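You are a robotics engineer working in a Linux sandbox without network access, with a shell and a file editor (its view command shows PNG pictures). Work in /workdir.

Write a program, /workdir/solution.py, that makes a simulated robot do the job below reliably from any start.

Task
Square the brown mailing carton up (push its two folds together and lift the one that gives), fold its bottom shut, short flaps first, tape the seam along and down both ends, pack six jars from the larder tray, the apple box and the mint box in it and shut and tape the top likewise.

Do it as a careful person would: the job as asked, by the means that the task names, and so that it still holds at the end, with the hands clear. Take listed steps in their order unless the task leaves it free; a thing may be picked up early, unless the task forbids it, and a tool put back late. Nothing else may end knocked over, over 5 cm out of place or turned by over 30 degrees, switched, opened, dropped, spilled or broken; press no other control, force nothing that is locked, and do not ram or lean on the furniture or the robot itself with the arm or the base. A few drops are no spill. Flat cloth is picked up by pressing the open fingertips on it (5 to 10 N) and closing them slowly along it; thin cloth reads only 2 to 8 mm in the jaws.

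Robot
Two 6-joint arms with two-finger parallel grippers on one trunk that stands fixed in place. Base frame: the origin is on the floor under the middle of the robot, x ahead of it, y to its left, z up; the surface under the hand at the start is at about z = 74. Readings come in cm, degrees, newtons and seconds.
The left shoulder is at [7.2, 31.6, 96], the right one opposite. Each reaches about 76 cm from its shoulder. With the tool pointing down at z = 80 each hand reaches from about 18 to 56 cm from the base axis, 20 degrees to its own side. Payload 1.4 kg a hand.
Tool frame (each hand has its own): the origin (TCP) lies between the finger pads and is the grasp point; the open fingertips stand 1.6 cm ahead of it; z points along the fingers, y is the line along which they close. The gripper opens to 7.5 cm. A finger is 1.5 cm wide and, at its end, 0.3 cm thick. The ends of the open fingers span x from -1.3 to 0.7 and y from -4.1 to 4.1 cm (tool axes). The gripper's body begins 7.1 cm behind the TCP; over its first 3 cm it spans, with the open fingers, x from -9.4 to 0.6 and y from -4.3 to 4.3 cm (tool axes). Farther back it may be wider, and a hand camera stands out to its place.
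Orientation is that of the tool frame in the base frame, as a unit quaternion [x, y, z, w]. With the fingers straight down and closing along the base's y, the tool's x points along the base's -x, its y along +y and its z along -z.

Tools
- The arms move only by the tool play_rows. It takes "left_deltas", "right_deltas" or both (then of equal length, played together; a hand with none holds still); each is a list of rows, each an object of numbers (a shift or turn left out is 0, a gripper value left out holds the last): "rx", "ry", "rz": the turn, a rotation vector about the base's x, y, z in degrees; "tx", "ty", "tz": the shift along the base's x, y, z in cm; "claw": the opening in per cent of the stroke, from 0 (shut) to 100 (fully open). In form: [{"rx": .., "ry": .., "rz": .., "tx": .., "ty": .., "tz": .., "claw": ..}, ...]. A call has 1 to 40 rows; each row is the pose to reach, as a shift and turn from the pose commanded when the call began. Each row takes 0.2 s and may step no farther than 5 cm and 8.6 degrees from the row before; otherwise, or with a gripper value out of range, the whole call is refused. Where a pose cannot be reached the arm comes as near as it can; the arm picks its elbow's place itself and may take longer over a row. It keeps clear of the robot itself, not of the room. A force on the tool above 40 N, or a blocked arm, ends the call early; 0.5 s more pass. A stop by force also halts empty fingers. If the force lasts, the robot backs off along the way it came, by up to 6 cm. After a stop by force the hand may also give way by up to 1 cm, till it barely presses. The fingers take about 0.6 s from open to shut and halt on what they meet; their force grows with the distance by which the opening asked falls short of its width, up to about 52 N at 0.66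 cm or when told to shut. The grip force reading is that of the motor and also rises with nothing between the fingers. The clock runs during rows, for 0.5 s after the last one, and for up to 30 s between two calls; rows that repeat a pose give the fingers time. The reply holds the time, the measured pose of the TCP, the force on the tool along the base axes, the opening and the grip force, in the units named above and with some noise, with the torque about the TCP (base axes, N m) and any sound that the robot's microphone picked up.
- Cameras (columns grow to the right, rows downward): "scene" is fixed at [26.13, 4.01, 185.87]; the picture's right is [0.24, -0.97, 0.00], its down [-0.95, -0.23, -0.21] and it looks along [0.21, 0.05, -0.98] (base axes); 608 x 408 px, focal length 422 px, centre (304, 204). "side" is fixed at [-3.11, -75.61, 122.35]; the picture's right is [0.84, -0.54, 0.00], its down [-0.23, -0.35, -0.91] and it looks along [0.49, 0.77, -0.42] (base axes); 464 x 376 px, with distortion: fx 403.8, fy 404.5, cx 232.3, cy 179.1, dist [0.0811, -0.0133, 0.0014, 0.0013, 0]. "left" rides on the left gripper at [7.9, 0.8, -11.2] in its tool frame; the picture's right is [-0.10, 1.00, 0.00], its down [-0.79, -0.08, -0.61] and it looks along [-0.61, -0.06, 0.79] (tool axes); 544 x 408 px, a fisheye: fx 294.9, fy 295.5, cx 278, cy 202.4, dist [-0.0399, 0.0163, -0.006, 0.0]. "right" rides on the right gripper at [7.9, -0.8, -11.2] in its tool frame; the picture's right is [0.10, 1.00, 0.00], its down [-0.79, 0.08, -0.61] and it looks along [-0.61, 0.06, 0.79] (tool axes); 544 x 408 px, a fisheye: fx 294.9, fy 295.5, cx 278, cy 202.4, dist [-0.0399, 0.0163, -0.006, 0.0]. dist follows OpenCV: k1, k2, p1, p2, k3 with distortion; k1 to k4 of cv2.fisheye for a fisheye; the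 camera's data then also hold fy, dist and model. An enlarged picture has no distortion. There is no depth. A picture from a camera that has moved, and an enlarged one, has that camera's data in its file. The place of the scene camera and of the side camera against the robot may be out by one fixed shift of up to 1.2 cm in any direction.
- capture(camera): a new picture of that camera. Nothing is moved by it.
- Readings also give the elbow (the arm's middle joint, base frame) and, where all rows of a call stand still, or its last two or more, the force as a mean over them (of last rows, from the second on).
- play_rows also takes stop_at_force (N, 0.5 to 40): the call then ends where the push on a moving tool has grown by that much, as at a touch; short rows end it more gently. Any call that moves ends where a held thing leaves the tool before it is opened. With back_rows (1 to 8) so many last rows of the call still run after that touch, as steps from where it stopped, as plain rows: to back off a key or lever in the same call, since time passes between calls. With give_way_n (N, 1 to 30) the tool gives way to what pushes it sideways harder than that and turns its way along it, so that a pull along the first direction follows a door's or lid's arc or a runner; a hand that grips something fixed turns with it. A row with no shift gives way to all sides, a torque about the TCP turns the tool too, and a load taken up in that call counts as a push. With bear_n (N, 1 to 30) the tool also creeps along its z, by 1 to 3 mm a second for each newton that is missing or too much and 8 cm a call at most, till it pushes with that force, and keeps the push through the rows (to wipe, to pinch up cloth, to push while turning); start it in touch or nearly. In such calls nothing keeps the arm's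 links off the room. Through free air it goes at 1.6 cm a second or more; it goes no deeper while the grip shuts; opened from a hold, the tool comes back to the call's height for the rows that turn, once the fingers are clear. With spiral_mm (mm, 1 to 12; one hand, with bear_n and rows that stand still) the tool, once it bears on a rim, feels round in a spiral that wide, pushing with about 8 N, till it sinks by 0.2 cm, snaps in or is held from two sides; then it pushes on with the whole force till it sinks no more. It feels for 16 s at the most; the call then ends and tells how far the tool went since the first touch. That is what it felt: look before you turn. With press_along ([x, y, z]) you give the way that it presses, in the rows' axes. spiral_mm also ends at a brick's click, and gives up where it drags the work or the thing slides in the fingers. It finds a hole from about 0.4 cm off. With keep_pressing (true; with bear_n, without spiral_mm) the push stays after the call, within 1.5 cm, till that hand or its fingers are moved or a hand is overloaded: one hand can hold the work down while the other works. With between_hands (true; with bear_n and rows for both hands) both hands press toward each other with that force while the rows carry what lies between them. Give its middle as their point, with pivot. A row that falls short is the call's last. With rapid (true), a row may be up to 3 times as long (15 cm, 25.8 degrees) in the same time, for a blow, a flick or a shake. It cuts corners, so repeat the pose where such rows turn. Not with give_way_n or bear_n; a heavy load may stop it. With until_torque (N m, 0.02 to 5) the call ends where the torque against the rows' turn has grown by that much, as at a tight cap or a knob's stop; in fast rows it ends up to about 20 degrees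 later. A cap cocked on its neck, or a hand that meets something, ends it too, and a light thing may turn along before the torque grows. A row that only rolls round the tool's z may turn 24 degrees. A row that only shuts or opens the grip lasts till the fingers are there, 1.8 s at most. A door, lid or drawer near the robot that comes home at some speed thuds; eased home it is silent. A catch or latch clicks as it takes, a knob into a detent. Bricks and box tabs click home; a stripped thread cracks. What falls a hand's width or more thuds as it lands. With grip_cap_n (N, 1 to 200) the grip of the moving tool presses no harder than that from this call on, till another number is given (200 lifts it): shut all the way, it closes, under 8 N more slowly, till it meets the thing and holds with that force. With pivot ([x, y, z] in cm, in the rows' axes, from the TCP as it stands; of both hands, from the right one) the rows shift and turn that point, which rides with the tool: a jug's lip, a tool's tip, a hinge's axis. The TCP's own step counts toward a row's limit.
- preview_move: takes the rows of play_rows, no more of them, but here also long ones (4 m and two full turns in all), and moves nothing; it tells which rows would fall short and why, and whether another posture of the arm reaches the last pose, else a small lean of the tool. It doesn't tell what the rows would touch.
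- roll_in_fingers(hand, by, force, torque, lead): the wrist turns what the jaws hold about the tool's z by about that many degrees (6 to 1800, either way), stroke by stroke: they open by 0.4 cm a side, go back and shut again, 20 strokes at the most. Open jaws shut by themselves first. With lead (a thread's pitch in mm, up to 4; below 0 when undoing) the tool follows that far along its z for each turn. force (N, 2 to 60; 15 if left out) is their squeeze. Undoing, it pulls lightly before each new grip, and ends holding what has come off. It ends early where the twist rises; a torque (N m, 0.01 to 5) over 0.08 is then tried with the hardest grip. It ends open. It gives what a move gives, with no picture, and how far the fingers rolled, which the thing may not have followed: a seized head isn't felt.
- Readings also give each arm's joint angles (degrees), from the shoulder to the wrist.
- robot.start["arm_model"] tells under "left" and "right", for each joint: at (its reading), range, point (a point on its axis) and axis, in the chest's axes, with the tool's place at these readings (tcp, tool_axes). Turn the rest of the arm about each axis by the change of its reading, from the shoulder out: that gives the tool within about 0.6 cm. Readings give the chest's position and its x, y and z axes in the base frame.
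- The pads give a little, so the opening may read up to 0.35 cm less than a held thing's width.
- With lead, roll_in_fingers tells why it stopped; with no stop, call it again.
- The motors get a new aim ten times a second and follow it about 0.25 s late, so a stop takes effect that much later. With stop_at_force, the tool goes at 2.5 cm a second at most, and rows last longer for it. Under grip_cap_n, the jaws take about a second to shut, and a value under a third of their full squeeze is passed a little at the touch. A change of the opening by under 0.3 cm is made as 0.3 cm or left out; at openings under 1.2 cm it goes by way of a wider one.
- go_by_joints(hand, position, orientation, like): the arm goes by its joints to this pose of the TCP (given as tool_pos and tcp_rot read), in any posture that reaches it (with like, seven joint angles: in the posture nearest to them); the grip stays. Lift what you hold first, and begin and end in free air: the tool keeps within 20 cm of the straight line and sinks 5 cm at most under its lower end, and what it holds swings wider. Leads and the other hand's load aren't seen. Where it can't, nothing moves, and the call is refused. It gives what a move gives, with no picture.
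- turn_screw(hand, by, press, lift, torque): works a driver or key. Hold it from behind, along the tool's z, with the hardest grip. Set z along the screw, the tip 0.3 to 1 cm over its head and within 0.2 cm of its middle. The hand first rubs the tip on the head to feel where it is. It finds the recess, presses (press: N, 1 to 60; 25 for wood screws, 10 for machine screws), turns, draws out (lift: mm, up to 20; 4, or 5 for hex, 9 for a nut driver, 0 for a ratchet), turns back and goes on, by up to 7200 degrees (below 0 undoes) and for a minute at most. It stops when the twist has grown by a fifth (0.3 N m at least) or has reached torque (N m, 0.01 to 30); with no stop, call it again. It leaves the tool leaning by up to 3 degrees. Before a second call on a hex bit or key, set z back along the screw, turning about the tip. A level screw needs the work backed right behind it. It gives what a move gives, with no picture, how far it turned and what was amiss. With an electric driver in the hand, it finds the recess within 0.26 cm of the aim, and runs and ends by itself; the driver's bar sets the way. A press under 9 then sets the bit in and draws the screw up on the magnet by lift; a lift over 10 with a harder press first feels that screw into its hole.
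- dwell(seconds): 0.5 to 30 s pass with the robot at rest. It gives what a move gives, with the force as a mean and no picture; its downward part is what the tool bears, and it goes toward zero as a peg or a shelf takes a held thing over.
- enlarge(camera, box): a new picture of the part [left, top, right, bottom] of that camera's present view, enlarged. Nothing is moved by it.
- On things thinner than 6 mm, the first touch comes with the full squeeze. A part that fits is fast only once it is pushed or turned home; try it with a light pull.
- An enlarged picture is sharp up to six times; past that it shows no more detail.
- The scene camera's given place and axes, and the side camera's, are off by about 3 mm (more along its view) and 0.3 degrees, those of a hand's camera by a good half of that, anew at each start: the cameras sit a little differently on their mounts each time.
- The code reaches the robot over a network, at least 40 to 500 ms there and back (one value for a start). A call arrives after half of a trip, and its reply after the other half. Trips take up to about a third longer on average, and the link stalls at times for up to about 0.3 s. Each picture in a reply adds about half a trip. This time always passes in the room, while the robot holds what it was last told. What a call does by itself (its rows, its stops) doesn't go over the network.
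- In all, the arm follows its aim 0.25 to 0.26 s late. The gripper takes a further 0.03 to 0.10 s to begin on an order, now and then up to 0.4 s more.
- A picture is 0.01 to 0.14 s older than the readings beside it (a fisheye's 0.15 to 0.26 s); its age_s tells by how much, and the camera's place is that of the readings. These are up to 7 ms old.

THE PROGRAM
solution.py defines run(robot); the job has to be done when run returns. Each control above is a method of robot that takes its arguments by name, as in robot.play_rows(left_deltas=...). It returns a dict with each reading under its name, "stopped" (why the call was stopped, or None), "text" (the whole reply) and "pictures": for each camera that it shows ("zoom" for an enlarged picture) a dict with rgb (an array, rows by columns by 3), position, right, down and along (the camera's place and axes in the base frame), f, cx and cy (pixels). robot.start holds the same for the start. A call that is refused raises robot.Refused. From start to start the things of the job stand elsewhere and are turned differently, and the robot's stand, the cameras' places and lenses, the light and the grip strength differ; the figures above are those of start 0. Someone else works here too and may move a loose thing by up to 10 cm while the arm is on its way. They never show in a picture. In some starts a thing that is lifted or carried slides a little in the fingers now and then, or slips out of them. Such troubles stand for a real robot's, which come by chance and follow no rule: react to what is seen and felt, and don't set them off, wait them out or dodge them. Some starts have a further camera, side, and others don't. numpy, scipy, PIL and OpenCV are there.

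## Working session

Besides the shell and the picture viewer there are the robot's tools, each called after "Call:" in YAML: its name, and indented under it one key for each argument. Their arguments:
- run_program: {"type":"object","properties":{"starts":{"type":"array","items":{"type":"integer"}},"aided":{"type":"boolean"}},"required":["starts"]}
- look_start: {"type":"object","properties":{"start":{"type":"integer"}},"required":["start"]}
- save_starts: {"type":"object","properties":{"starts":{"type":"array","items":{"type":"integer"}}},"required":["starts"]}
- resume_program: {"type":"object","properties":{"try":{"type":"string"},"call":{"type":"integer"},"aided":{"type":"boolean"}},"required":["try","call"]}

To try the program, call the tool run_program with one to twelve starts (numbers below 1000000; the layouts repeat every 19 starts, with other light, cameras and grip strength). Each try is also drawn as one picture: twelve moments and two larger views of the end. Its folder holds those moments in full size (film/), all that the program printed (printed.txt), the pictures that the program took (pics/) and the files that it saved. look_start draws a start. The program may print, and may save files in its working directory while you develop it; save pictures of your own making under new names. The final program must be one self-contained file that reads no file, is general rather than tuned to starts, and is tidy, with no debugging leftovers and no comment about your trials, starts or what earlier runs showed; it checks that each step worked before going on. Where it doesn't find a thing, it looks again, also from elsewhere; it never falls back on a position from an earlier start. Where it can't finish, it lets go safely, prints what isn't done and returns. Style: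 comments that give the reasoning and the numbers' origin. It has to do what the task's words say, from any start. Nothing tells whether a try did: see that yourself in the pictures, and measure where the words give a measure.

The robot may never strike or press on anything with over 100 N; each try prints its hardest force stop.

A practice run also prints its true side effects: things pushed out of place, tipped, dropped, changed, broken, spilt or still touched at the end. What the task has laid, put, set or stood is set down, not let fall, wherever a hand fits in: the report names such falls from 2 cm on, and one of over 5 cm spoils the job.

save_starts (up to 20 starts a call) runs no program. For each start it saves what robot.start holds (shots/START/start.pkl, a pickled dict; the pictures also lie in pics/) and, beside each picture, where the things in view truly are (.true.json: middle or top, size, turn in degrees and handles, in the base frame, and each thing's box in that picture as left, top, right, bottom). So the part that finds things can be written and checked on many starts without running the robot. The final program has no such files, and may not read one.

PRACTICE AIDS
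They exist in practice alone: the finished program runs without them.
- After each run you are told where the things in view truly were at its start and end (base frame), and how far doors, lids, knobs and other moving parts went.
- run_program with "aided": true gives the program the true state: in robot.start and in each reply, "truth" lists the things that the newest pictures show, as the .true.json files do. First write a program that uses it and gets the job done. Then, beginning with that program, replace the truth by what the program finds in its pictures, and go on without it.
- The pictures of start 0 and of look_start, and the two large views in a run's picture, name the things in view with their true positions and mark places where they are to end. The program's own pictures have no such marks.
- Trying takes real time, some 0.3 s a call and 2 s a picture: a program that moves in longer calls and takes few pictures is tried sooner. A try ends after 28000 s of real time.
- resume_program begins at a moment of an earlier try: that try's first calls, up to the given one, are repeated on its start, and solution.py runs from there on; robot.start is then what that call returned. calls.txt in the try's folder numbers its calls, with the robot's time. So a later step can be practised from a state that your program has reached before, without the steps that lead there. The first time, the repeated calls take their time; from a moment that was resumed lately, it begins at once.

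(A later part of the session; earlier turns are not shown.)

View /workdir/m0.png

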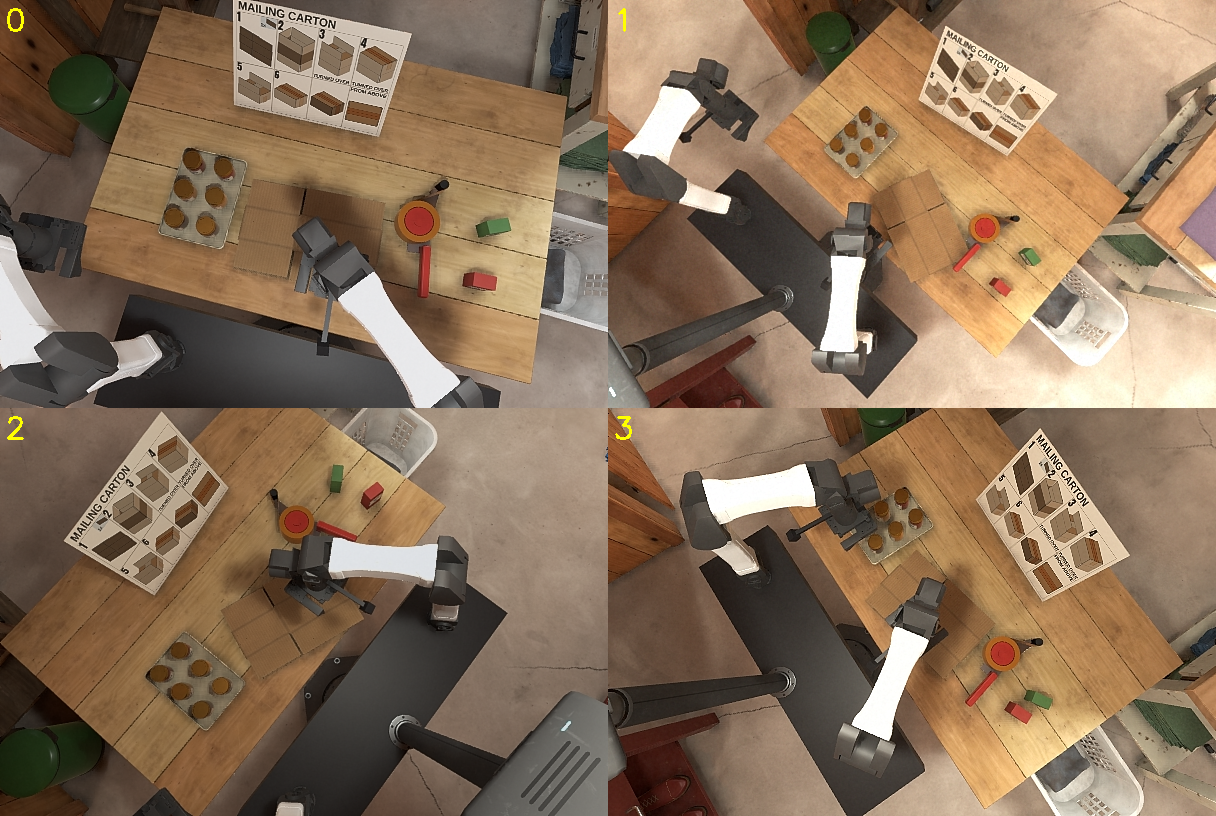

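View /workdir/m12.png

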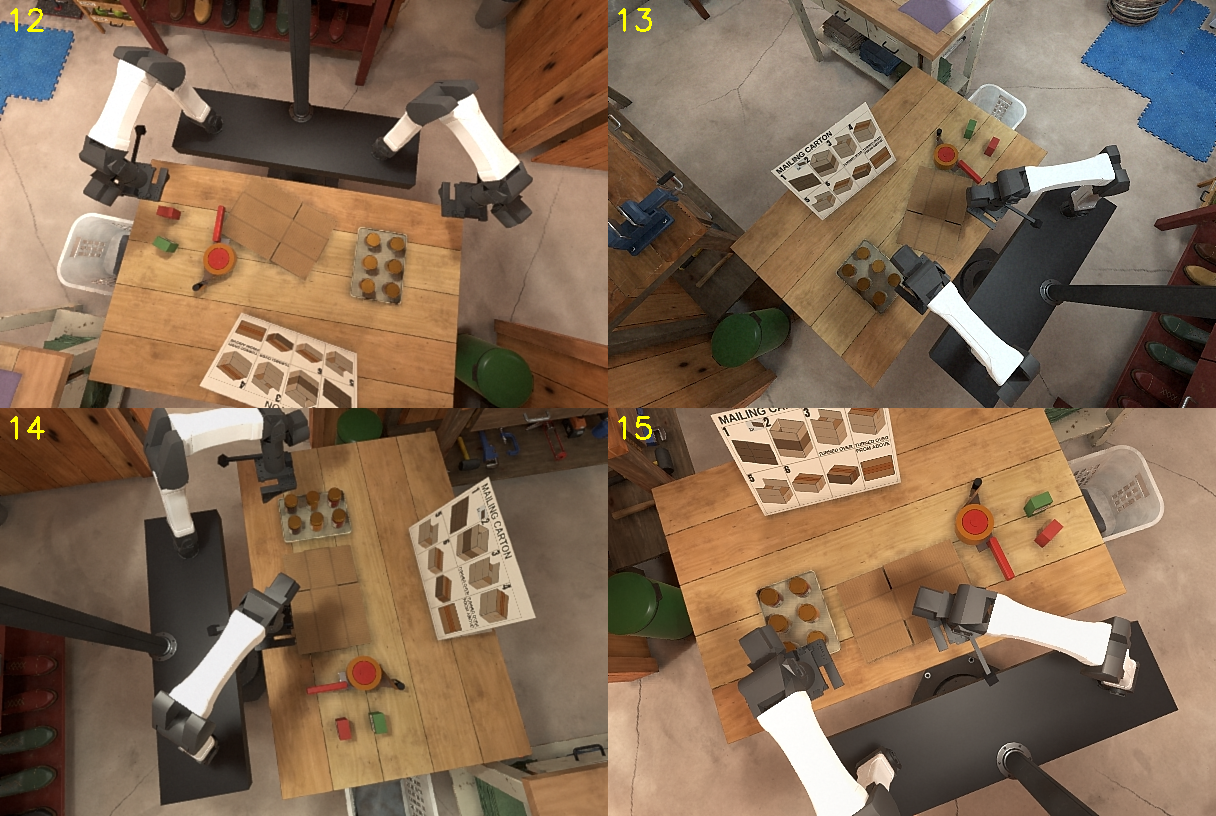

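```bash
cd /workdir; python3 -c "import mujoco; print(mujoco.__version__)"; cat shots/12/pics/000_scene.true.json | python3 -c "
import json,sys
for t in json.load(sys.stdin)['things']: print(t)"; for s in 12 18 0; do for c in right left side; do cat shots/$s/pics/000_$c.true.json | python3 -c "
import json,sys
print([t['name'] for t in json.load(sys.stdin)['things']])"; done; done
```

```text
3.10.0
{'name': 'brown mailing carton', 'centre': [39.3, 5.3, 74.2], 'size': [22.0, 9.6, 0.4], 'yaw': -110.0, 'tilt': 0, 'foot_top_z': [74.0, 74.4]}
{'name': 'jar', 'centre': [52.4, 40.7, 77.7], 'size': [5.0, 5.0, 6.6], 'yaw': -90.0, 'tilt': 0, 'foot_top_z': [74.4, 81.0], 'box': [381, 282, 400, 298]}
{'name': 'brown mailing carton inside', 'top': [35.3, 6.7, 81.9], 'size': [20.8, 13.8], 'yaw': -110.0}
{'name': 'jar', 'centre': [44.5, 32.3, 77.7], 'size': [5.0, 5.0, 6.6], 'yaw': -99.0, 'tilt': 0, 'foot_top_z': [74.4, 81.0], 'box': [361, 255, 378, 270]}
{'name': 'jar', 'centre': [44.5, 40.7, 77.7], 'size': [5.0, 5.0, 6.6], 'yaw': -81.0, 'tilt': 0, 'foot_top_z': [74.4, 81.0], 'box': [384, 259, 403, 274]}
{'name': 'jar', 'centre': [52.4, 32.3, 77.7], 'size': [5.0, 5.0, 6.6], 'yaw': -81.0, 'tilt': 0, 'foot_top_z': [74.4, 81.0], 'box': [358, 278, 375, 293]}
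{'name': 'jar', 'centre': [36.6, 40.7, 77.7], 'size': [5.0, 5.0, 6.6], 'yaw': -99.0, 'tilt': 0, 'foot_top_z': [74.4, 81.0], 'box': [387, 237, 405, 251]}
{'name': 'jar', 'centre': [36.6, 32.3, 77.7], 'size': [5.0, 5.0, 6.6], 'yaw': -90.0, 'tilt': 0, 'foot_top_z': [74.4, 81.0], 'box': [363, 233, 381, 247]}
{'name': 'apple box', 'centre': [38.8, -41.8, 77.6], 'size': [5.6, 3.4, 7.2], 'yaw': -91.0, 'tilt': 0, 'foot_top_z': [74.0, 81.2], 'box': [156, 205, 181, 220]}
{'name': 'mint box', 'centre': [50.1, -40.0, 77.6], 'size': [5.6, 3.4, 7.2], 'yaw': -107.0, 'tilt': 0, 'foot_top_z': [74.0, 81.2], 'box': [152, 236, 179, 253]}
{'name': 'red tape gun', 'centre': [48.2, -21.0, 76.9], 'size': [30.7, 12.5, 5.8], 'yaw': 3.0, 'tilt': 0, 'foot_top_z': [74.0, 79.8], 'handles': [[39.0, -23.2, 76.9]], 'box': [192, 205, 237, 291]}
{'name': 'brown mailing carton right wall', 'centre': [33.0, -12.2, 74.4], 'moves': 'turns', 'axis': [-0.94, 0.34, 0.0], 'pivot': [35.6, -5.1, 74.3], 'now': 2.0, 'shut_open': [90.0, 0.0]}
{'name': 'larder tray', 'centre': [44.5, 36.5, 74.7], 'size': [18.0, 25.0, 1.4], 'yaw': -90.0, 'tilt': 0, 'foot_top_z': [74.0, 75.4], 'box': [350, 227, 407, 304]}
{'name': 'brown mailing carton back top flap', 'centre': [42.3, -11.8, 75.1], 'handles': [[45.2, -12.8, 75.0]], 'moves': 'turns', 'axis': [0.34, 0.94, 0.0], 'pivot': [38.8, -10.5, 75.1], 'now': 0.4, 'shut_open': [90.0, 0.0], 'box': [222, 214, 279, 260]}
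{'name': 'brown mailing carton right bottom flap', 'centre': [25.3, -9.4, 74.4], 'handles': [[23.3, -6.1, 74.3]], 'moves': 'turns', 'axis': [0.34, 0.94, -0.03], 'pivot': [28.9, -10.7, 74.4], 'now': -0.0, 'shut_open': [90.0, 0.0]}
{'name': 'brown mailing carton back wall', 'centre': [34.2, -8.9, 75.1], 'moves': 'turns', 'axis': [-0.94, 0.34, 0.0], 'pivot': [30.5, -19.2, 74.9], 'now': 178.0, 'shut_open': [90.0, 0.0], 'box': [229, 192, 293, 243]}
['brown mailing carton', 'jar', 'brown mailing carton inside', 'jar', 'jar', 'jar', 'jar', 'jar', 'apple box', 'mint box', 'red tape gun', 'brown mailing carton right wall', 'larder tray', 'brown mailing carton back top flap', 'brown mailing carton right bottom flap', 'brown mailing carton back wall']
['brown mailing carton', 'jar', 'brown mailing carton inside', 'jar', 'jar', 'jar', 'jar', 'jar', 'apple box', 'mint box', 'red tape gun', 'brown mailing carton right wall', 'larder tray', 'brown mailing carton back top flap', 'brown mailing carton right bottom flap', 'brown mailing carton back wall']
['brown mailing carton', 'jar', 'brown mailing carton inside', 'jar', 'jar', 'jar', 'jar', 'jar', 'apple box', 'mint box', 'red tape gun', 'brown mailing carton right wall', 'larder tray', 'brown mailing carton back top flap', 'brown mailing carton right bottom flap', 'brown mailing carton back wall']
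['brown mailing carton', 'jar', 'brown mailing carton inside', 'jar', 'jar', 'jar', 'jar', 'jar', 'apple box', 'mint box', 'red tape gun', 'brown mailing carton right bottom flap', 'larder tray', 'brown mailing carton back bottom flap', 'brown mailing carton back wall']
['brown mailing carton', 'jar', 'brown mailing carton inside', 'jar', 'jar', 'jar', 'jar', 'jar', 'apple box', 'mint box', 'red tape gun', 'brown mailing carton right bottom flap', 'larder tray', 'brown mailing carton back bottom flap', 'brown mailing carton back wall']
['brown mailing carton', 'jar', 'brown mailing carton inside', 'jar', 'jar', 'jar', 'jar', 'jar', 'apple box', 'mint box', 'red tape gun', 'brown mailing carton right bottom flap', 'larder tray', 'brown mailing carton back bottom flap', 'brown mailing carton back wall']
['brown mailing carton', 'jar', 'brown mailing carton inside', 'jar', 'jar', 'jar', 'jar', 'jar', 'apple box', 'mint box', 'brown mailing carton back bottom flap', 'brown mailing carton right bottom flap', 'brown mailing carton back wall', 'brown mailing carton front bottom flap', 'brown mailing carton right wall', 'brown mailing carton left bottom flap']
['brown mailing carton', 'jar', 'brown mailing carton inside', 'jar', 'jar', 'jar', 'jar', 'jar', 'apple box', 'mint box', 'brown mailing carton back bottom flap', 'brown mailing carton right bottom flap', 'brown mailing carton back wall', 'brown mailing carton front bottom flap', 'brown mailing carton right wall', 'brown mailing carton left bottom flap']
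['brown mailing carton', 'jar', 'brown mailing carton inside', 'jar', 'jar', 'jar', 'jar', 'jar', 'apple box', 'mint box', 'brown mailing carton back bottom flap', 'brown mailing carton right bottom flap', 'brown mailing carton back wall', 'brown mailing carton front bottom flap', 'brown mailing carton right wall', 'brown mailing carton left bottom flap']
```

```bash
cd /workdir; cat > solution.py <<'E'
import os
def run(robot):
    print(os.getcwd(), os.listdir('.'))
    print([a for a in dir(robot) if not a.startswith('_')])
    r=robot.enlarge(camera='scene', box=[228,0,418,140]); print(r['text'])
    r=robot.enlarge(camera='scene', box=[228,0,323,70])
    r=robot.enlarge(camera='scene', box=[315,15,415,85])
    r=robot.enlarge(camera='scene', box=[228,55,323,125])
    r=robot.enlarge(camera='scene', box=[300,70,400,140])
    r=robot.enlarge(camera='scene', box=[360,170,500,305])
    r=robot.enlarge(camera='side', box=[230,180,380,280])
    r=robot.enlarge(camera='side', box=[130,160,290,280])
    r=robot.enlarge(camera='side', box=[255,50,405,190])
    print({k:v for k,v in r['pictures']['zoom'].items() if k!='rgb'}, r['pictures']['zoom']['rgb'].shape)
    print(r['truth'] if 'truth' in r else None)
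E
```

```text
(no output)
```

Call:
run_program:
  starts: [0]
  aided: true

```text
start 0: the program ran to its end; ended at 3 s after 9 calls; force stops 0; side effects: none; picture: runs/002_start0/film.png
truly, at the start (base frame, cm): brown mailing carton middle [41.0, 13.6, 74.2], turned -87.0 degrees; jar middle [36.6, 40.7, 77.7], turned -99.0 degrees; brown mailing carton inside top [36.8, 13.4, 81.8], turned -87.0 degrees; jar middle [44.5, 32.3, 77.7], turned -99.0 degrees; jar middle [52.4, 40.7, 77.7], turned -90.0 degrees; jar middle [44.5, 40.7, 77.7], turned -81.0 degrees; jar middle [52.4, 32.3, 77.7], turned -81.0 degrees; jar middle [36.6, 32.3, 77.7], turned -90.0 degrees; apple box middle [39.9, -38.1, 77.6], turned -88.0 degrees; mint box middle [54.3, -39.4, 77.6], turned -67.0 degrees; brown mailing carton back bottom flap middle [33.2, -1.8, 75.1], turned to 0.0 degrees (shut 90.0, open 0.0); brown mailing carton right bottom flap middle [33.7, -5.3, 74.4], turned to -0.0 degrees (shut 90.0, open 0.0); brown mailing carton back wall middle [41.8, -1.3, 75.1], turned to 178.0 degrees (shut 90.0, open 0.0); brown mailing carton front bottom flap middle [32.4, 13.2, 74.2], turned to 0.0 degrees (shut 90.0, open 0.0); brown mailing carton right wall middle [42.0, -4.9, 74.4], turned to 2.0 degrees (shut 90.0, open 0.0); brown mailing carton left bottom flap middle [32.6, 16.7, 74.8], turned to 0.0 degrees (shut 90.0, open 0.0)
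truly, at the end (base frame, cm): brown mailing carton middle [41.0, 13.6, 74.2], turned -87.0 degrees; jar middle [36.6, 40.7, 77.7], turned -99.0 degrees; brown mailing carton inside top [36.8, 13.4, 81.8], turned -87.0 degrees; jar middle [44.5, 32.3, 77.7], turned -99.0 degrees; jar middle [52.4, 40.7, 77.7], turned -90.0 degrees; jar middle [44.5, 40.7, 77.7], turned -81.0 degrees; jar middle [52.4, 32.3, 77.7], turned -81.0 degrees; jar middle [36.6, 32.3, 77.7], turned -90.0 degrees; apple box middle [39.9, -38.1, 77.6], turned -88.0 degrees; mint box middle [54.3, -39.4, 77.6], turned -67.0 degrees; brown mailing carton back bottom flap middle [33.2, -1.8, 75.1], turned to 0.0 degrees (shut 90.0, open 0.0); brown mailing carton right bottom flap middle [33.7, -5.3, 74.4], turned to -0.0 degrees (shut 90.0, open 0.0); brown mailing carton back wall middle [41.8, -1.3, 75.1], turned to 178.0 degrees (shut 90.0, open 0.0); brown mailing carton front bottom flap middle [32.4, 13.2, 74.2], turned to 0.0 degrees (shut 90.0, open 0.0); brown mailing carton right wall middle [42.0, -4.9, 74.4], turned to 2.0 degrees (shut 90.0, open 0.0); brown mailing carton left bottom flap middle [32.6, 16.7, 74.8], turned to 0.0 degrees (shut 90.0, open 0.0)
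truly, parts that move: brown mailing carton back bottom flap turns from 90 (shut) to 0 (open) degrees: 0 at the start, 0 to 0 on the way, 0 at the end; brown mailing carton right bottom flap turns from 90 (shut) to 0 (open) degrees: -0 at the start, -0 to -0 on the way, -0 at the end; brown mailing carton back wall turns from 90 (shut) to 0 (open) degrees: 178 at the start, 178 to 178 on the way, 178 at the end; brown mailing carton front bottom flap turns from 90 (shut) to 0 (open) degrees: 0 at the start, 0 to 0 on the way, 0 at the end; brown mailing carton right wall turns from 90 (shut) to 0 (open) degrees: 2 at the start, 2 to 2 on the way, 2 at the end; brown mailing carton left bottom flap turns from 90 (shut) to 0 (open) degrees: 0 at the start, 0 to 0 on the way, 0 at the end
0, 13.6, 74.2], 'size': [22.0, 9.6, 0.4], 'yaw': -87.0, 'tilt': 0, 'foot_top_z': [74.0, 74.3]}, {'name': 'jar', 'centre': [36.6, 40.7, 77.7], 'size': [5.0, 5.0, 6.6], 'yaw': -99.0, 'tilt': 0, 'foot_top_z': [74.4, 81.0]}, {'name': 'brown mailing carton inside', 'top': [36.8, 13.4, 81.8], 'size': [20.8, 13.8], 'yaw': -87.0}, {'name': 'jar', 'centre': [44.5, 32.3, 77.7], 'size': [5.0, 5.0, 6.6], 'yaw': -99.0, 'tilt': 0, 'foot_top_z': [74.4, 81.0]}, {'name': 'jar', 'centre': [52.4, 40.7, 77.7], 'size': [5.0, 5.0, 6.6], 'yaw': -90.0, 'tilt': 0, 'foot_top_z': [74.4, 81.0]}, {'name': 'jar', 'centre': [44.5, 40.7, 77.7], 'size': [5.0, 5.0, 6.6], 'yaw': -81.0, 'tilt': 0, 'foot_top_z': [74.4, 81.0]}, {'name': 'jar', 'centre': [52.4, 32.3, 77.7], 'size': [5.0, 5.0, 6.6], 'yaw': -81.0, 'tilt': 0, 'foot_top_z': [74.4, 81.0]}, {'name': 'jar', 'centre': [36.6, 32.3, 77.7], 'size': [5.0, 5.0, 6.6], 'yaw': -90.0, 'tilt': 0, 'foot_top_z': [74.4, 81.0]}, {'name': 'apple box', 'centre': [39.9, -38.1, 77.6],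 'size': [5.6, 3.4, 7.2], 'yaw': -88.0, 'tilt': 0, 'foot_top_z': [74.0, 81.2]}, {'name': 'mint box', 'centre': [54.3, -39.4, 77.6], 'size': [5.6, 3.4, 7.2], 'yaw': -67.0, 'tilt': 0, 'foot_top_z': [74.0, 81.2]}, {'name': 'brown mailing carton back bottom flap', 'centre': [33.2, -1.8, 75.1], 'handles': [[30.4, -5.5, 75.1]], 'moves': 'turns', 'axis': [0.05, -1.0, 0.0], 'pivot': [37.0, -1.6, 75.1], 'now': 0.0, 'shut_open': [90.0, 0.0]}, {'name': 'brown mailing carton right bottom flap', 'centre': [33.7, -5.3, 74.4], 'handles': [[30.7, -3.0, 74.4]], 'moves': 'turns', 'axis': [-0.05, 1.0, -0.03], 'pivot': [37.6, -5.1, 74.4], 'now': -0.0, 'shut_open': [90.0, 0.0]}, {'name': 'brown mailing carton back wall', 'centre': [41.8, -1.3, 75.1], 'moves': 'turns', 'axis': [-1.0, -0.05, 0.0], 'pivot': [42.4, -12.3, 74.9], 'now': 178.0, 'shut_open': [90.0, 0.0]}, {'name': 'brown mailing carton front bottom flap', 'centre': [32.4, 13.2, 74.2], 'handles': [[29.3, 16.6, 74.2]], 'moves': 'turns', 'axis': [-0.05, 1.0, 0.0], 'pivot': [36.2, 13.4, 74.2], 'now': 0.0, 'shut_open': [90.0, 0.0]}, {'name': 'brown mailing carton right wall', 'centre': [42.0, -4.9, 74.4], 'moves': 'turns', 'axis': [-1.0, -0.05, 0.0], 'pivot': [41.6, 2.7, 74.3], 'now': 2.0, 'shut_open': [90.0, 0.0]}, {'name': 'brown mailing carton left bottom flap', 'centre': [32.6, 16.7, 74.8], 'handles': [[29.8, 14.2, 74.9]], 'moves': 'turns', 'axis': [0.05, -1.0, 0.03], 'pivot': [36.5, 16.9, 74.8], 'now': 0.0, 'shut_open': [90.0, 0.0]}]
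```

```bash
cd /workdir; ls -R runs/002_start0 | head -50; head -c 1500 runs/002_start0/printed.txt; cat runs/002_start0/calls.txt
```

```text
runs/002_start0:
calls.txt
film
film.png
pics
printed.txt
solution.py

runs/002_start0/film:
00_0s.png
01_0s.png
02_0s.png
03_0s.png
04_0s.png
05_0s.png
06_3s.png
07_3s.png
08_3s.png
09_3s.png
10_3s.png
11_3s.png

runs/002_start0/pics:
000_left.json
000_left.png
000_right.json
000_right.png
000_scene.json
000_scene.png
000_side.json
000_side.png
001_zoom.json
001_zoom.png
002_zoom.json
002_zoom.png
003_zoom.json
003_zoom.png
004_zoom.json
004_zoom.png
005_zoom.json
005_zoom.png
006_zoom.json
006_zoom.png
007_zoom.json
007_zoom.png
008_zoom.json
008_zoom.png
009_zoom.json
009_zoom.png
/workdir/runs/002_start0 ['.link', 'solution.py', 'printed.txt', 'pics']
['Refused', 'start']
2.91 times; it has an f, cx and cy of its own
{'position': array([ -3.11, -75.61, 122.35]), 'right': array([ 0.8434, -0.5373,  0.    ]), 'down': array([-0.2256, -0.3541, -0.9076]), 'along': array([ 0.4877,  0.7654, -0.4198]), 'f': 1105.7, 'cx': -31.7, 'cy': 350.4, 'age_s': 0.123} (380, 464, 3)
[{'name': 'brown mailing carton', 'centre': [41.0, 13.6, 74.2], 'size': [22.0, 9.6, 0.4], 'yaw': -87.0, 'tilt': 0, 'foot_top_z': [74.0, 74.3]}, {'name': 'jar', 'centre': [36.6, 40.7, 77.7], 'size': [5.0, 5.0, 6.6], 'yaw': -99.0, 'tilt': 0, 'foot_top_z': [74.4, 81.0]}, {'name': 'brown mailing carton inside', 'top': [36.8, 13.4, 81.8], 'size': [20.8, 13.8], 'yaw': -87.0}, {'name': 'jar', 'centre': [44.5, 32.3, 77.7], 'size': [5.0, 5.0, 6.6], 'yaw': -99.0, 'tilt': 0, 'foot_top_z': [74.4, 81.0]}, {'name': 'jar', 'centre': [52.4, 40.7, 77.7], 'size': [5.0, 5.0, 6.6], 'yaw': -90.0, 'tilt': 0, 'foot_top_z': [74.4, 81.0]}, {'name': 'jar', 'centre': [44.5, 40.7, 77.7], 'size':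 [5.0, 5.0, 6.6], 'yaw': -81.0, 'tilt': 0, 'foot_top_z': [74.4, 81.0]}, {'name': 'jar', 'centre': [52.4, 32.3, 77.7], 'size': [5.0, 5.0, 6.6], 'yaw': -81.0, 'tilt': 0, 'foot_top_z': [74.4, 81.0]}, {'name': 'jar', 'centre': [36.6, 32.3, 77.7], 'size': [5.0, 5.0, 6.6], 'yaw': -90.0, 'tilt': 0, 'foot_top_z': [74.4, 81.0]}, {'name': 'apple box', 'centre': [39.9, -38.1, 77.6], 'size': [5.6, 3.4, 7.2], 'yaw': -88.0, 'tilt': 0, 'foot_top_1 0.1 s enlarge
2 0.4 s enlarge
3 0.8 s enlarge
4 1.1 s enlarge
5 1.4 s enlarge
6 1.7 s enlarge
7 2.1 s enlarge
8 2.4 s enlarge
9 2.7 s enlarge
```

```bash
cd /workdir; cat > mont.py <<'E'
import sys,cv2,numpy as np
def mont(files,out,cols=2,w=None,label=True):
    ims=[cv2.imread(f) if isinstance(f,str) else f for f in files]
    if w: ims=[cv2.resize(i,(w,int(i.shape[0]*w/i.shape[1])),interpolation=cv2.INTER_AREA if w<i.shape[1] else cv2.INTER_CUBIC) for i in ims]
    H=max(i.shape[0] for i in ims);W=max(i.shape[1] for i in ims)
    rows=(len(ims)+cols-1)//cols
    o=np.zeros((rows*H,cols*W,3),np.uint8)
    for k,i in enumerate(ims):
        i=i.copy()
        if label and isinstance(files[k],str): cv2.putText(i,files[k].split('/')[-1][:-4],(3,14),0,0.5,(0,255,255),1)
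        o[k//cols*H:k//cols*H+i.shape[0],k%cols*W:k%cols*W+i.shape[1]]=i
    cv2.imwrite(out,o)
if __name__=='__main__':
    a=sys.argv[1:]
    mont(a[3:],a[0],int(a[1]),int(a[2]) or None)
E
python3 mont.py v.png 2 0 runs/002_start0/pics/00[2-5]_zoom.png; python3 mont.py v2.png 2 0 runs/002_start0/pics/00[6-9]_zoom.png
```

```text
(no output)
```

View /workdir/v.png

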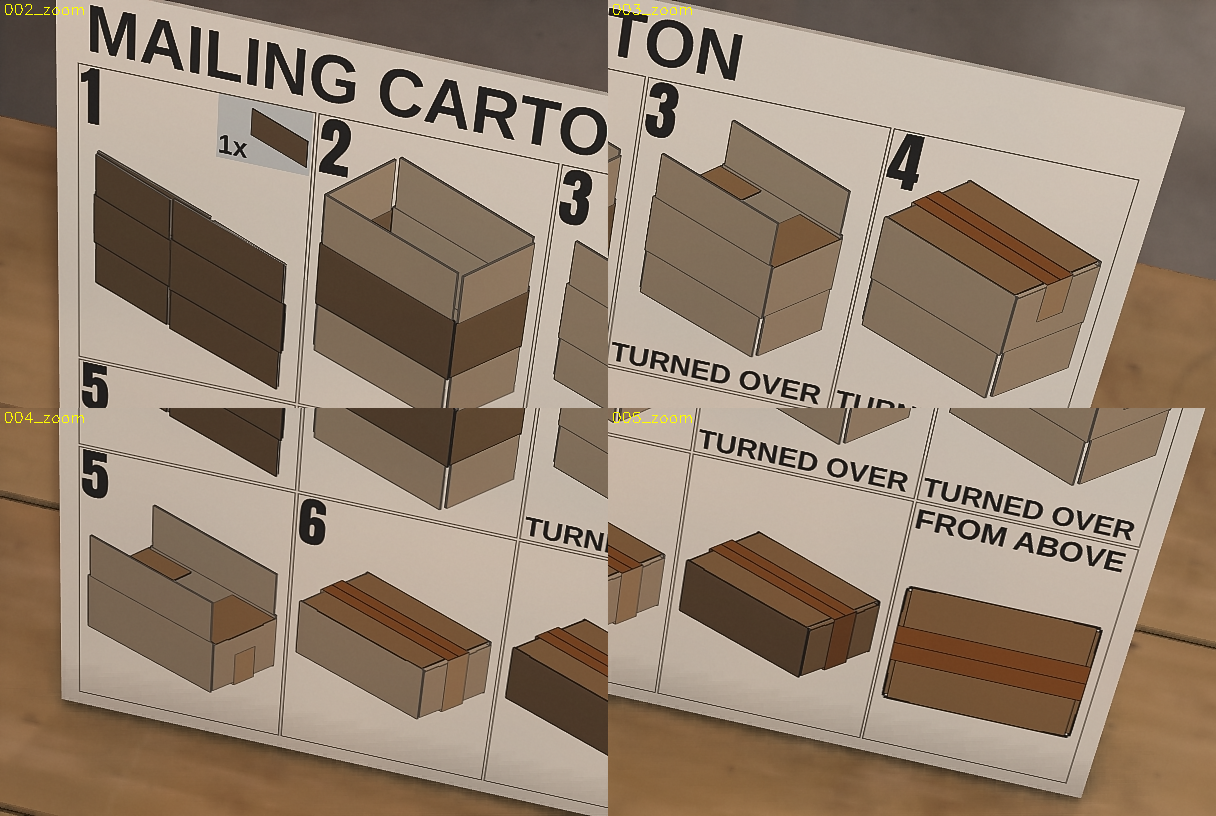

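View /workdir/v2.png

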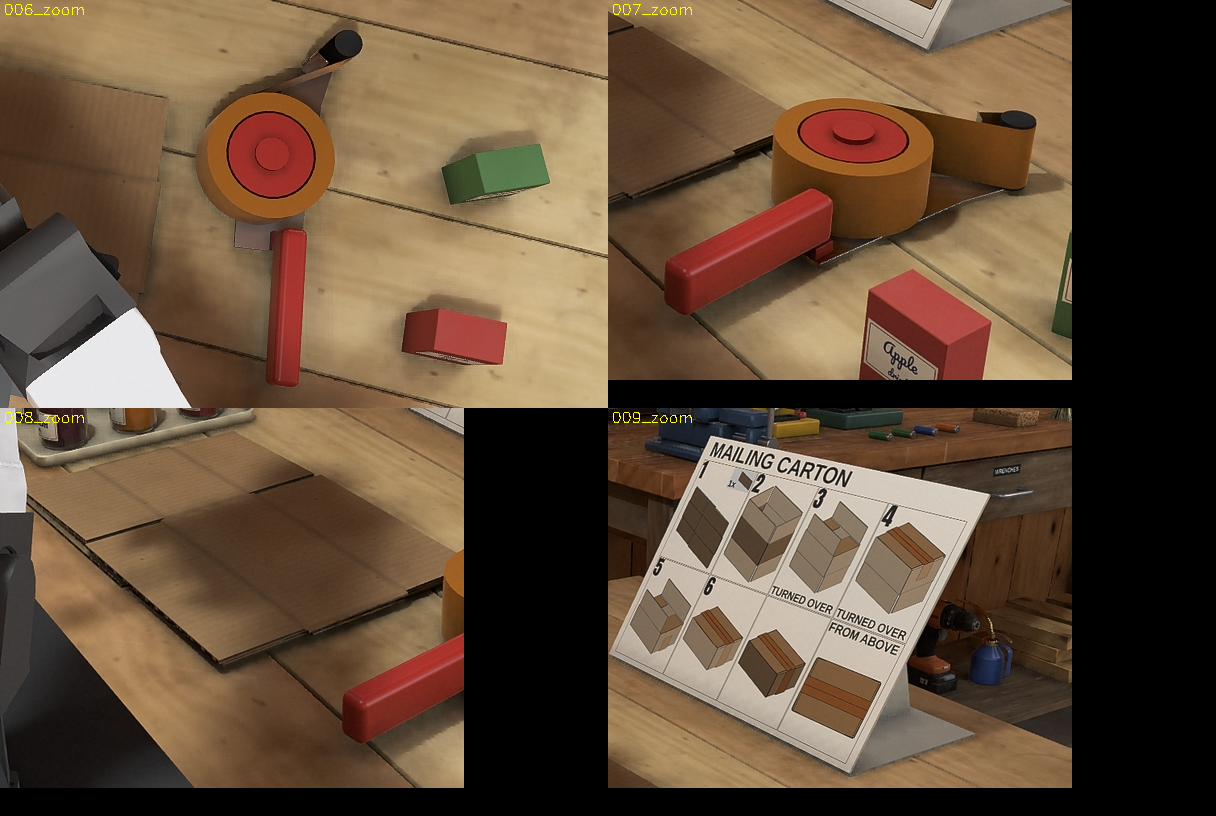

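```bash
mkdir -p /workdir/src; cd /workdir
python3 - <<'E'
import pickle,numpy as np
from scipy.spatial.transform import Rotation as Rot
np.set_printoptions(precision=3,suppress=True)
for s in (0,5,12):
  d=pickle.load(open(f'/workdir/shots/{s}/start.pkl','rb'))
  for side in ('left','right'):
    m=d['arm_model'][side]
    P=np.array(m['point']);A=np.array(m['axis']);at=np.array(m['at']);tcp=np.array(m['tcp']);T=np.array(m['tool_axes']).T
    # bring to zero
    ref=[0,0,0,90,0,90,0]
    for j in (6,5,4,3,1,0):
        R=Rot.from_rotvec(A[j]/np.linalg.norm(A[j])*np.radians(ref[j]-at[j])).as_matrix()
        for k in range(j+1,7):
            P[k]=P[j]+R@(P[k]-P[j]);A[k]=R@A[k]
        tcp=P[j]+R@(tcp-P[j]);T=R@T
    print(s,side);print(np.hstack([P,A])[[0,1,3,4,5,6]]);print(tcp,T.round(3).tolist())
E
```

```text
0 left
[[ 6.    30.    -4.09   0.     0.    -1.   ]
 [ 8.001 29.996 -0.     0.     1.     0.   ]
 [ 7.998 29.997 26.403  0.     1.     0.   ]
 [32.5   29.997 32.406  0.     1.     0.   ]
 [39.901 29.997 36.361 -0.     0.     1.   ]
 [43.43  30.003 32.408 -1.     0.    -0.   ]]
[56.534 30.002 28.008] [[0.0, 0.0, 1.0], [-0.0, 1.0, -0.0], [-1.0, -0.0, 0.0]]
0 right
[[  6.    -30.     -4.09    0.      0.      1.   ]
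 [  7.999 -29.992   0.      0.      1.      0.   ]
 [  8.002 -29.993  26.402   0.      1.      0.   ]
 [ 32.496 -30.     32.401   0.      1.     -0.   ]
 [ 39.895 -30.005  36.359   0.     -0.     -1.   ]
 [ 43.426 -30.004  32.404   1.     -0.     -0.   ]]
[ 56.523 -30.003  28.006] [[-0.0, 0.0, 1.0], [0.0, 1.0, -0.0], [-1.0, 0.0, -0.0]]
5 left
[[ 6.    30.    -4.09   0.     0.    -1.   ]
 [ 8.    29.995  0.    -0.     1.     0.   ]
 [ 7.996 30.002 26.399 -0.     1.     0.   ]
 [32.491 29.999 32.403 -0.     1.     0.   ]
 [39.888 29.996 36.36  -0.    -0.     1.   ]
 [43.421 29.996 32.41  -1.    -0.    -0.   ]]
[56.522 30.001 28.01 ] [[0.0, -0.0, 1.0], [0.0, 1.0, 0.0], [-1.0, 0.0, 0.0]]
5 right
[[  6.    -30.     -4.09    0.      0.      1.   ]
 [  8.004 -30.     -0.     -0.      1.      0.   ]
 [  7.995 -29.996  26.395  -0.      1.     -0.   ]
 [ 32.501 -29.993  32.4    -0.      1.     -0.   ]
 [ 39.903 -29.997  36.349   0.      0.     -1.   ]
 [ 43.431 -29.998  32.394   1.      0.      0.   ]]
[ 56.533 -29.992  27.998] [[0.0, 0.0, 1.0], [0.0, 1.0, 0.0], [-1.0, 0.0, 0.0]]
12 left
[[ 6.    30.    -4.09   0.     0.    -1.   ]
 [ 7.999 30.001 -0.    -0.     1.     0.   ]
 [ 8.    29.993 26.398 -0.     1.     0.   ]
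 [32.498 30.    32.401 -0.     1.    -0.   ]
 [39.895 30.004 36.354 -0.    -0.     1.   ]
 [43.428 30.003 32.4   -1.    -0.    -0.   ]]
[56.529 30.005 28.002] [[0.0, -0.0, 1.0], [0.0, 1.0, 0.0], [-1.0, 0.0, 0.0]]
12 right
[[  6.    -30.     -4.09    0.      0.      1.   ]
 [  7.999 -30.001   0.     -0.      1.      0.   ]
 [  7.994 -29.996  26.395  -0.      1.      0.   ]
 [ 32.498 -29.991  32.401  -0.      1.      0.   ]
 [ 39.898 -29.999  36.347   0.      0.     -1.   ]
 [ 43.428 -30.002  32.4     1.      0.     -0.   ]]
[ 56.525 -29.996  28.002] [[-0.0, -0.0, 1.0], [-0.0, 1.0, 0.0], [-1.0, -0.0, -0.0]]
```

```bash
cd /workdir; cat > src/a_base.py <<'E'
import math

import cv2
import numpy as np
from scipy import ndimage, optimize
from scipy.spatial.transform import Rotation

TABLE = 74.0
EX, EY, EZ = np.eye(3)
SIDES = ("left", "right")


class Failed(Exception):
    """A step did not work and cannot be mended."""


# ------------------------------------------------------------------ geometry

def vec(*a):
    return np.array(a, float)


def unit(v):
    v = np.asarray(v, float)
    return v / np.linalg.norm(v)


def rot(axis, deg):
    return Rotation.from_rotvec(unit(axis) * math.radians(deg)).as_matrix()


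def rotvec(R):
    """Rotation vector in degrees."""
    return np.degrees(Rotation.from_matrix(R).as_rotvec())


def from_rotvec(v):
    return Rotation.from_rotvec(np.radians(v)).as_matrix()


def heading(v):
    return math.degrees(math.atan2(v[1], v[0]))


def level(deg):
    return vec(math.cos(math.radians(deg)), math.sin(math.radians(deg)), 0)


def wrap(a, period=360.0):
    return (a + period / 2) % period - period / 2


class Pose:
    """A rigid frame: origin p and axes R (columns)."""

    def __init__(self, p=(0, 0, 0), R=None):
        self.p = np.array(p, float)
        self.R = np.eye(3) if R is None else np.array(R, float)

    def __matmul__(self, other):
        return Pose(self.p + self.R @ other.p, self.R @ other.R)

    def __call__(self, *pts):
        pts = np.array(pts[0] if len(pts) == 1 else pts, float)
        return pts @ self.R.T + self.p

    def inv(self):
        return Pose(-self.R.T @ self.p, self.R.T)

    def shifted(self, v):
        return Pose(self.p + v, self.R)

    def turned(self, axis, deg, about=None):
        about = self.p if about is None else about
        Q = rot(axis, deg)
        return Pose(about + Q @ (self.p - about), Q @ self.R)

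    def toward(self, other, t):
        return Pose(self.p + t * (other.p - self.p), from_rotvec(t * rotvec(other.R @ self.R.T)) @ self.R)

    def gap(self, other):
        """Distance (cm) and angle (degrees) to another pose."""
        return np.linalg.norm(other.p - self.p), np.linalg.norm(rotvec(other.R @ self.R.T))


def tool_axes(z, x):
    """Tool axes with the fingers along z and the camera side as near to x as can be."""
    z = unit(z)
    x = unit(np.asarray(x, float) - z * np.dot(x, z))
    return np.column_stack([x, np.cross(z, x), z])


def down(yaw=0.0, lean=0.0):
    """Fingers down, the camera behind them as seen along the heading yaw; lean tips them toward that heading."""
    return rot(EZ, yaw) @ rot(EY, -lean) @ np.diag([-1.0, 1.0, -1.0])


# ---------------------------------------------------------------- kinematics
# Link lengths as robot.start["arm_model"] gives them with the arm turned to its zero posture.
SHOULDER_Z, SHOULDER_OUT, UPPER = 96.0, 2.0, 26.4
FORE, FORE_BEND = math.hypot(24.5, 6.0), math.degrees(math.atan2(6.0, 24.5))
WRIST, WRIST_TO_TCP = 7.4, vec(4.4, 0, 16.63)
LIMITS = np.array([[-148, 173], [-88, 118], [2, 175], [-88, 88], [2, 178], [-118, 118]], float)


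def hand_sign(side):
    return 1.0 if side == "left" else -1.0


def arm_frames(side, q):
    """Shoulder, elbow, wrist-pitch and wrist-centre points and the tool's pose at the joint angles q."""
    s = hand_sign(side)
    R = rot(EZ, -s * q[0])
    shoulder = vec(6, 30 * s, SHOULDER_Z) + R @ vec(SHOULDER_OUT, 0, 0)
    R = R @ rot(EY, q[1])
    elbow = shoulder + R @ vec(0, 0, UPPER)
    R = R @ rot(EY, q[2] - 90)
    pitch = elbow + R @ vec(24.5, 0, 6.0)
    R = R @ rot(EY, q[3])
    centre = pitch + R @ vec(WRIST, 0, 0)
    R = R @ rot(EZ, s * (q[4] - 90)) @ rot(EX, -s * q[5]) @ rot(EY, 90)
    return shoulder, elbow, pitch, centre, Pose(centre + R @ WRIST_TO_TCP, R)


def solve_arm(side, pose):
    """Joint angles for a tool pose and their least room (degrees) to a limit; the room is negative out of reach."""
    s = hand_sign(side)
    w = pose.p - pose.R @ WRIST_TO_TCP - vec(6, 30 * s, SHOULDER_Z)
    yaw = heading(w)
    R = rot(EZ, -yaw) @ pose.R
    z = R[:, 2]
    tilt = math.degrees(math.atan2(-z[2], z[0]))
    if tilt < -120:
        tilt += 360
    swing = math.degrees(math.asin(np.clip(z[1], -1, 1)))
    x = (rot(EY, tilt) @ rot(EZ, swing)).T @ R[:, 0]
    roll = math.degrees(math.atan2(x[1], -x[2]))
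    r = math.hypot(w[0], w[1]) - SHOULDER_OUT - WRIST * math.cos(math.radians(tilt))
    h = w[2] + WRIST * math.sin(math.radians(tilt))
    d = math.hypot(r, h)
    short = max(d - (UPPER + FORE), 0.0)
    d = min(max(d, 2.0), UPPER + FORE - 1e-6)
    inner = math.degrees(math.acos((UPPER ** 2 + FORE ** 2 - d * d) / (2 * UPPER * FORE)))
    lift = math.degrees(math.atan2(r, h) - math.acos((UPPER ** 2 + d * d - FORE ** 2) / (2 * UPPER * d)))
    bend = 180 - inner + FORE_BEND
    q = vec(-s * yaw, lift, bend, tilt - lift - bend + 90, 90 + s * swing, -s * roll)
    # A nearly straight elbow is a limit too: 12 degrees from straight is counted as none to spare.
    room = min(np.min(q - LIMITS[:, 0]), np.min(LIMITS[:, 1] - q), 168 - inner - 10 * short)
    return q, room


# ------------------------------------------------------------------- cameras

class View:
    """One picture with the data of its camera."""

    def __init__(self, pic):
        self.rgb = np.asarray(pic["rgb"])
        self.pose = Pose(pic["position"], Rotation.from_matrix(
            np.column_stack([pic["right"], pic["down"], pic["along"]])).as_matrix())
        self.f = vec(pic["f"], pic.get("fy", pic["f"]))
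        self.c = vec(pic["cx"], pic["cy"])
        self.model = pic.get("model")
        self.dist = np.array(pic.get("dist", np.zeros(5)), float)

    def _bend(self, n):
        r2 = np.sum(n * n, -1, keepdims=True)
        k = self.dist
        if self.model == "fisheye":
            r = np.sqrt(r2) + 1e-9
            t = np.arctan(r)
            return n / r * t * (1 + t * t * (k[0] + t * t * (k[1] + t * t * (k[2] + t * t * k[3]))))
        if self.model:
            x, y = n[..., :1], n[..., 1:]
            skew = np.concatenate([2 * k[2] * x * y + k[3] * (r2 + 2 * x * x),
                                   k[2] * (r2 + 2 * y * y) + 2 * k[3] * x * y], -1)
            return n * (1 + r2 * (k[0] + r2 * (k[1] + r2 * k[4]))) + skew
        return n

    def pixel(self, pts):
        """Pixel (column, row; whole numbers at pixel middles) of base-frame points."""
        c = (np.asarray(pts, float) - self.pose.p) @ self.pose.R
        return self._bend(c[..., :2] / np.maximum(c[..., 2:], 1e-3)) * self.f + self.c - 0.5

    def ray(self, px):
        want = (np.asarray(px, float) + 0.5 - self.c) / self.f
        n = want
        if self.model == "fisheye":
            k, d = self.dist, np.linalg.norm(want, axis=-1, keepdims=True) + 1e-9
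            t = d
            for _ in range(8):
                t = d / (1 + t * t * (k[0] + t * t * (k[1] + t * t * (k[2] + t * t * k[3]))))
            n = want / d * np.tan(np.minimum(t, 1.55))
        elif self.model:
            for _ in range(8):
                n = n + want - self._bend(n)
        return np.concatenate([n, np.ones_like(n[..., :1])], -1) @ self.pose.R.T

    def at_height(self, px, z):
        d = self.ray(px)
        return self.pose.p + d * ((z - self.pose.p[2]) / d[..., 2])[..., None]
E
cat > src/b_robot.py <<'E'


# -------------------------------------------------------------------- motion

class Arm:
    """What one arm was last told and what it last read."""

    def __init__(self, side, reply):
        self.side = side
        self.read(reply)
        self.aim = Pose(self.at.p, self.at.R)
        self.claw = 100.0

    def read(self, reply):
        s = self.side
        self.q = np.delete(np.array(reply[s + "_joint angles"], float), 2)
        self.at = Pose(reply[s + "_tool_pos"], Rotation.from_quat(reply[s + "_tcp_rot"]).as_matrix())
        self.force = np.array(reply[s + "_ft_force"], float)
        self.gap = float(reply[s + "_finger_gap"])
        self.grip = float(reply[s + "_finger_force"])


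class Rig:
    """The robot, driven by absolute poses."""

    def __init__(self, robot):
        self.robot = robot
        self.arms = {s: Arm(s, robot.start) for s in SIDES}
        self.left, self.right = self.arms["left"], self.arms["right"]
        self.reply = robot.start

    def call(self, name, **args):
        self.reply = getattr(self.robot, name)(**args)
        if "left_tool_pos" in self.reply:
            for arm in self.arms.values():
                arm.read(self.reply)
        return self.reply

    def play(self, tracks, **options):
        """Plays equally long lists of (pose, claw), one a hand; tells why it stopped early, if it did."""
        n = len(next(iter(tracks.values())))
        for i in range(0, n, 40):
            args = dict(options)
            for side, track in tracks.items():
                base, rows = self.arms[side].aim, []
                for pose, claw in track[i:i + 40]:
                    d = np.concatenate([pose.p - base.p, rotvec(pose.R @ base.R.T)])
                    row = {k: float(v) for k, v in zip(("tx", "ty", "tz", "rx", "ry", "rz"), d)}
                    row["claw"] = float(claw)
                    rows.append(row)
                args[side + "_deltas"] = rows
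            stopped = self.call("play_rows", **args)["stopped"]
            for side, track in tracks.items():
                arm = self.arms[side]
                arm.aim, arm.claw = track[i:i + 40][-1]
                if stopped:
                    arm.aim = arm.at
            if stopped:
                return stopped
        return None

    def move(self, left=None, right=None, claw=None, step=3.0, turn=7.0, hold=0, **options):
        """Straight moves through a pose or a list of poses; two hands pass their n-th poses together."""
        goals = {s: g if isinstance(g, list) else [g] for s, g in zip(SIDES, (left, right)) if g is not None}
        legs = max(len(g) for g in goals.values())
        claws = claw if isinstance(claw, dict) else {s: claw for s in goals}
        tracks = {s: [] for s in goals}
        last = {s: self.arms[s].aim for s in goals}
        for k in range(legs):
            nxt = {s: g[min(k, len(g) - 1)] for s, g in goals.items()}
            gaps = [last[s].gap(nxt[s]) for s in goals]
            n = max(1, math.ceil(max(max(d / step, a / turn) for d, a in gaps)))
            for s in goals:
                c = self.arms[s].claw if claws.get(s) is None else claws[s]
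                tracks[s] += [(last[s].toward(nxt[s], (i + 1) / n), c) for i in range(n)]
            last = nxt
        for track in tracks.values():
            track += track[-1:] * hold
        return self.play(tracks, **options)

    def look(self, camera="scene"):
        return View(self.call("capture", camera=camera)["pictures"][camera])

    def zoom(self, camera, box):
        return View(self.call("enlarge", camera=camera, box=[int(round(b)) for b in box])["pictures"]["zoom"])
E
cat > src/dev.py <<'E'


# ---- dev helpers
import pickle, os, time
np.set_printoptions(precision=2, suppress=True, linewidth=200)
NCALL = [0]
_call = Rig.call
def _counted(self, name, **a):
    r = _call(self, name, **a)
    NCALL[0] += 1
    if r.get('stopped'): print('  [%d] %s STOPPED: %s' % (NCALL[0], name, r['stopped']))
    if name == 'play_rows':
        for l in r['text'].split('\n'):
            if l.split(':')[0].split('_')[0] not in ('left','right','time','chest position','chest axes') and l.strip(): print('  [%d] |' % NCALL[0], l[:300])
    if 'truth' in r: Rig.truth = r['truth']
    return r
Rig.call = _counted
def show(rig, tag, sides=SIDES):
    for s in sides:
        a = rig.arms[s]
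        print('[%d] %s %s aim' % (NCALL[0], tag, s[0]), a.aim.p, 'err', a.at.p - a.aim.p, rotvec(a.at.R @ a.aim.R.T).round(1), 'F', a.force, 'gap', a.gap, a.grip, 'q', a.q.round(0))
def truth(name, t=None):
    return [x for x in (t or Rig.truth) if x['name'] == name]
def tshow(tag=''):
    o = []
    for x in Rig.truth:
        n = x['name'].replace('brown mailing carton', 'C')
        if 'now' in x: o.append('%s=%.0f' % (n[2:].replace(' flap','').replace('bottom','b').replace('top','t'), x['now']))
        elif n in ('C', 'red tape gun'): o.append('%s %s yaw %.0f tilt %s' % (n, x['centre'], x['yaw'], x.get('tilt')))
    print('[%d] T %s:' % (NCALL[0], tag), '; '.join(o))
def save(name, v):
    cv2.imwrite(name + '.png', cv2.cvtColor(v.rgb if isinstance(v, View) else v, cv2.COLOR_RGB2BGR))
def zoom_at(rig, cam, p, half, name=None):
    v = View(rig.robot.start['pictures'][cam]) if not hasattr(rig, 'cams') else rig.cams[cam]
    c = v.pixel(p); h = half * v.f[0] / np.linalg.norm(v.pose.p - p)
    H, W = v.rgb.shape[:2]
    hw, hh = min(h * W / H, W / 2), min(h, H / 2)
    c = np.clip(c, [hw, hh], [W - hw, H - hh])
    z = rig.zoom(cam, [c[0] - hw, c[1] - hh, c[0] + hw, c[1] + hh])
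    if name: save(name, z)
    return z
E
cat > build.sh <<'E'
#!/bin/bash
# build.sh exp/file.py : dev build
cd /workdir; cat src/[a-c]_*.py src/dev.py $1 > solution.py; python3 -m py_compile solution.py
E
chmod +x build.sh; mkdir -p exp; cat > exp/e1.py <<'E'
def run(robot):
    rig = Rig(robot)
    show(rig,'start')
    for s in SIDES:
        a=rig.arms[s]
        print(arm_frames(s,a.q)[-1].gap(a.at), solve_arm(s,a.at))
    t0=time.time()
    g=truth('red tape gun',robot.start['truth'])[0]
    r=rig.move(right=Pose((45,-25,92),down(0)), left=Pose((35,20,92),down(0)))
    print(rig.reply['text'], list(rig.reply), list(rig.reply['pictures']), time.time()-t0)
    show(rig,'m1')
    rig.call('dwell',seconds=1); show(rig,'dw')
    v=rig.look('right'); save('r1',v)
    zoom_at(rig,'side',rig.right.at.p+vec(0,0,6),16,'s1')
    rig.move(right=Pose((54,-25,88),down(0,20))); show(rig,'m2')
    v=rig.look('right'); save('r2',v)
    rig.move(right=Pose((50,-32,88),down(60,20))); show(rig,'m2')
    v=rig.look('right'); save('r3',v)
    rig.move(right=Pose((52,-12,88),down(-60,20))); show(rig,'m2')
    v=rig.look('right'); save('r4',v)
    zoom_at(rig,'scene',vec(60,-22,78),9,'g1')
    zoom_at(rig,'side',vec(60,-22,78),7,'g2')
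    rig.move(right=Pose((35,-25,90),down(0,0)),claw=0); show(rig,'m2')
    zoom_at(rig,'side',rig.right.at.p+vec(0,0,6),16,'s2')
    zoom_at(rig,'scene',vec(60,-22,78),9,'g1')
    zoom_at(rig,'side',vec(60,-22,78),7,'g2')
    rig.move(right=Pose((35,-25,90),down(-32,0)),claw=100); show(rig,'m2')
    zoom_at(rig,'side',rig.right.at.p+vec(0,0,6),16,'s3')
    rig.move(right=Pose((35,-25,90),down(58,0)),claw=100); show(rig,'m2')
    zoom_at(rig,'side',rig.right.at.p+vec(0,0,6),16,'s4')
    print(time.time()-t0)
E
./build.sh exp/e1.py
```

```text
(no output)
```

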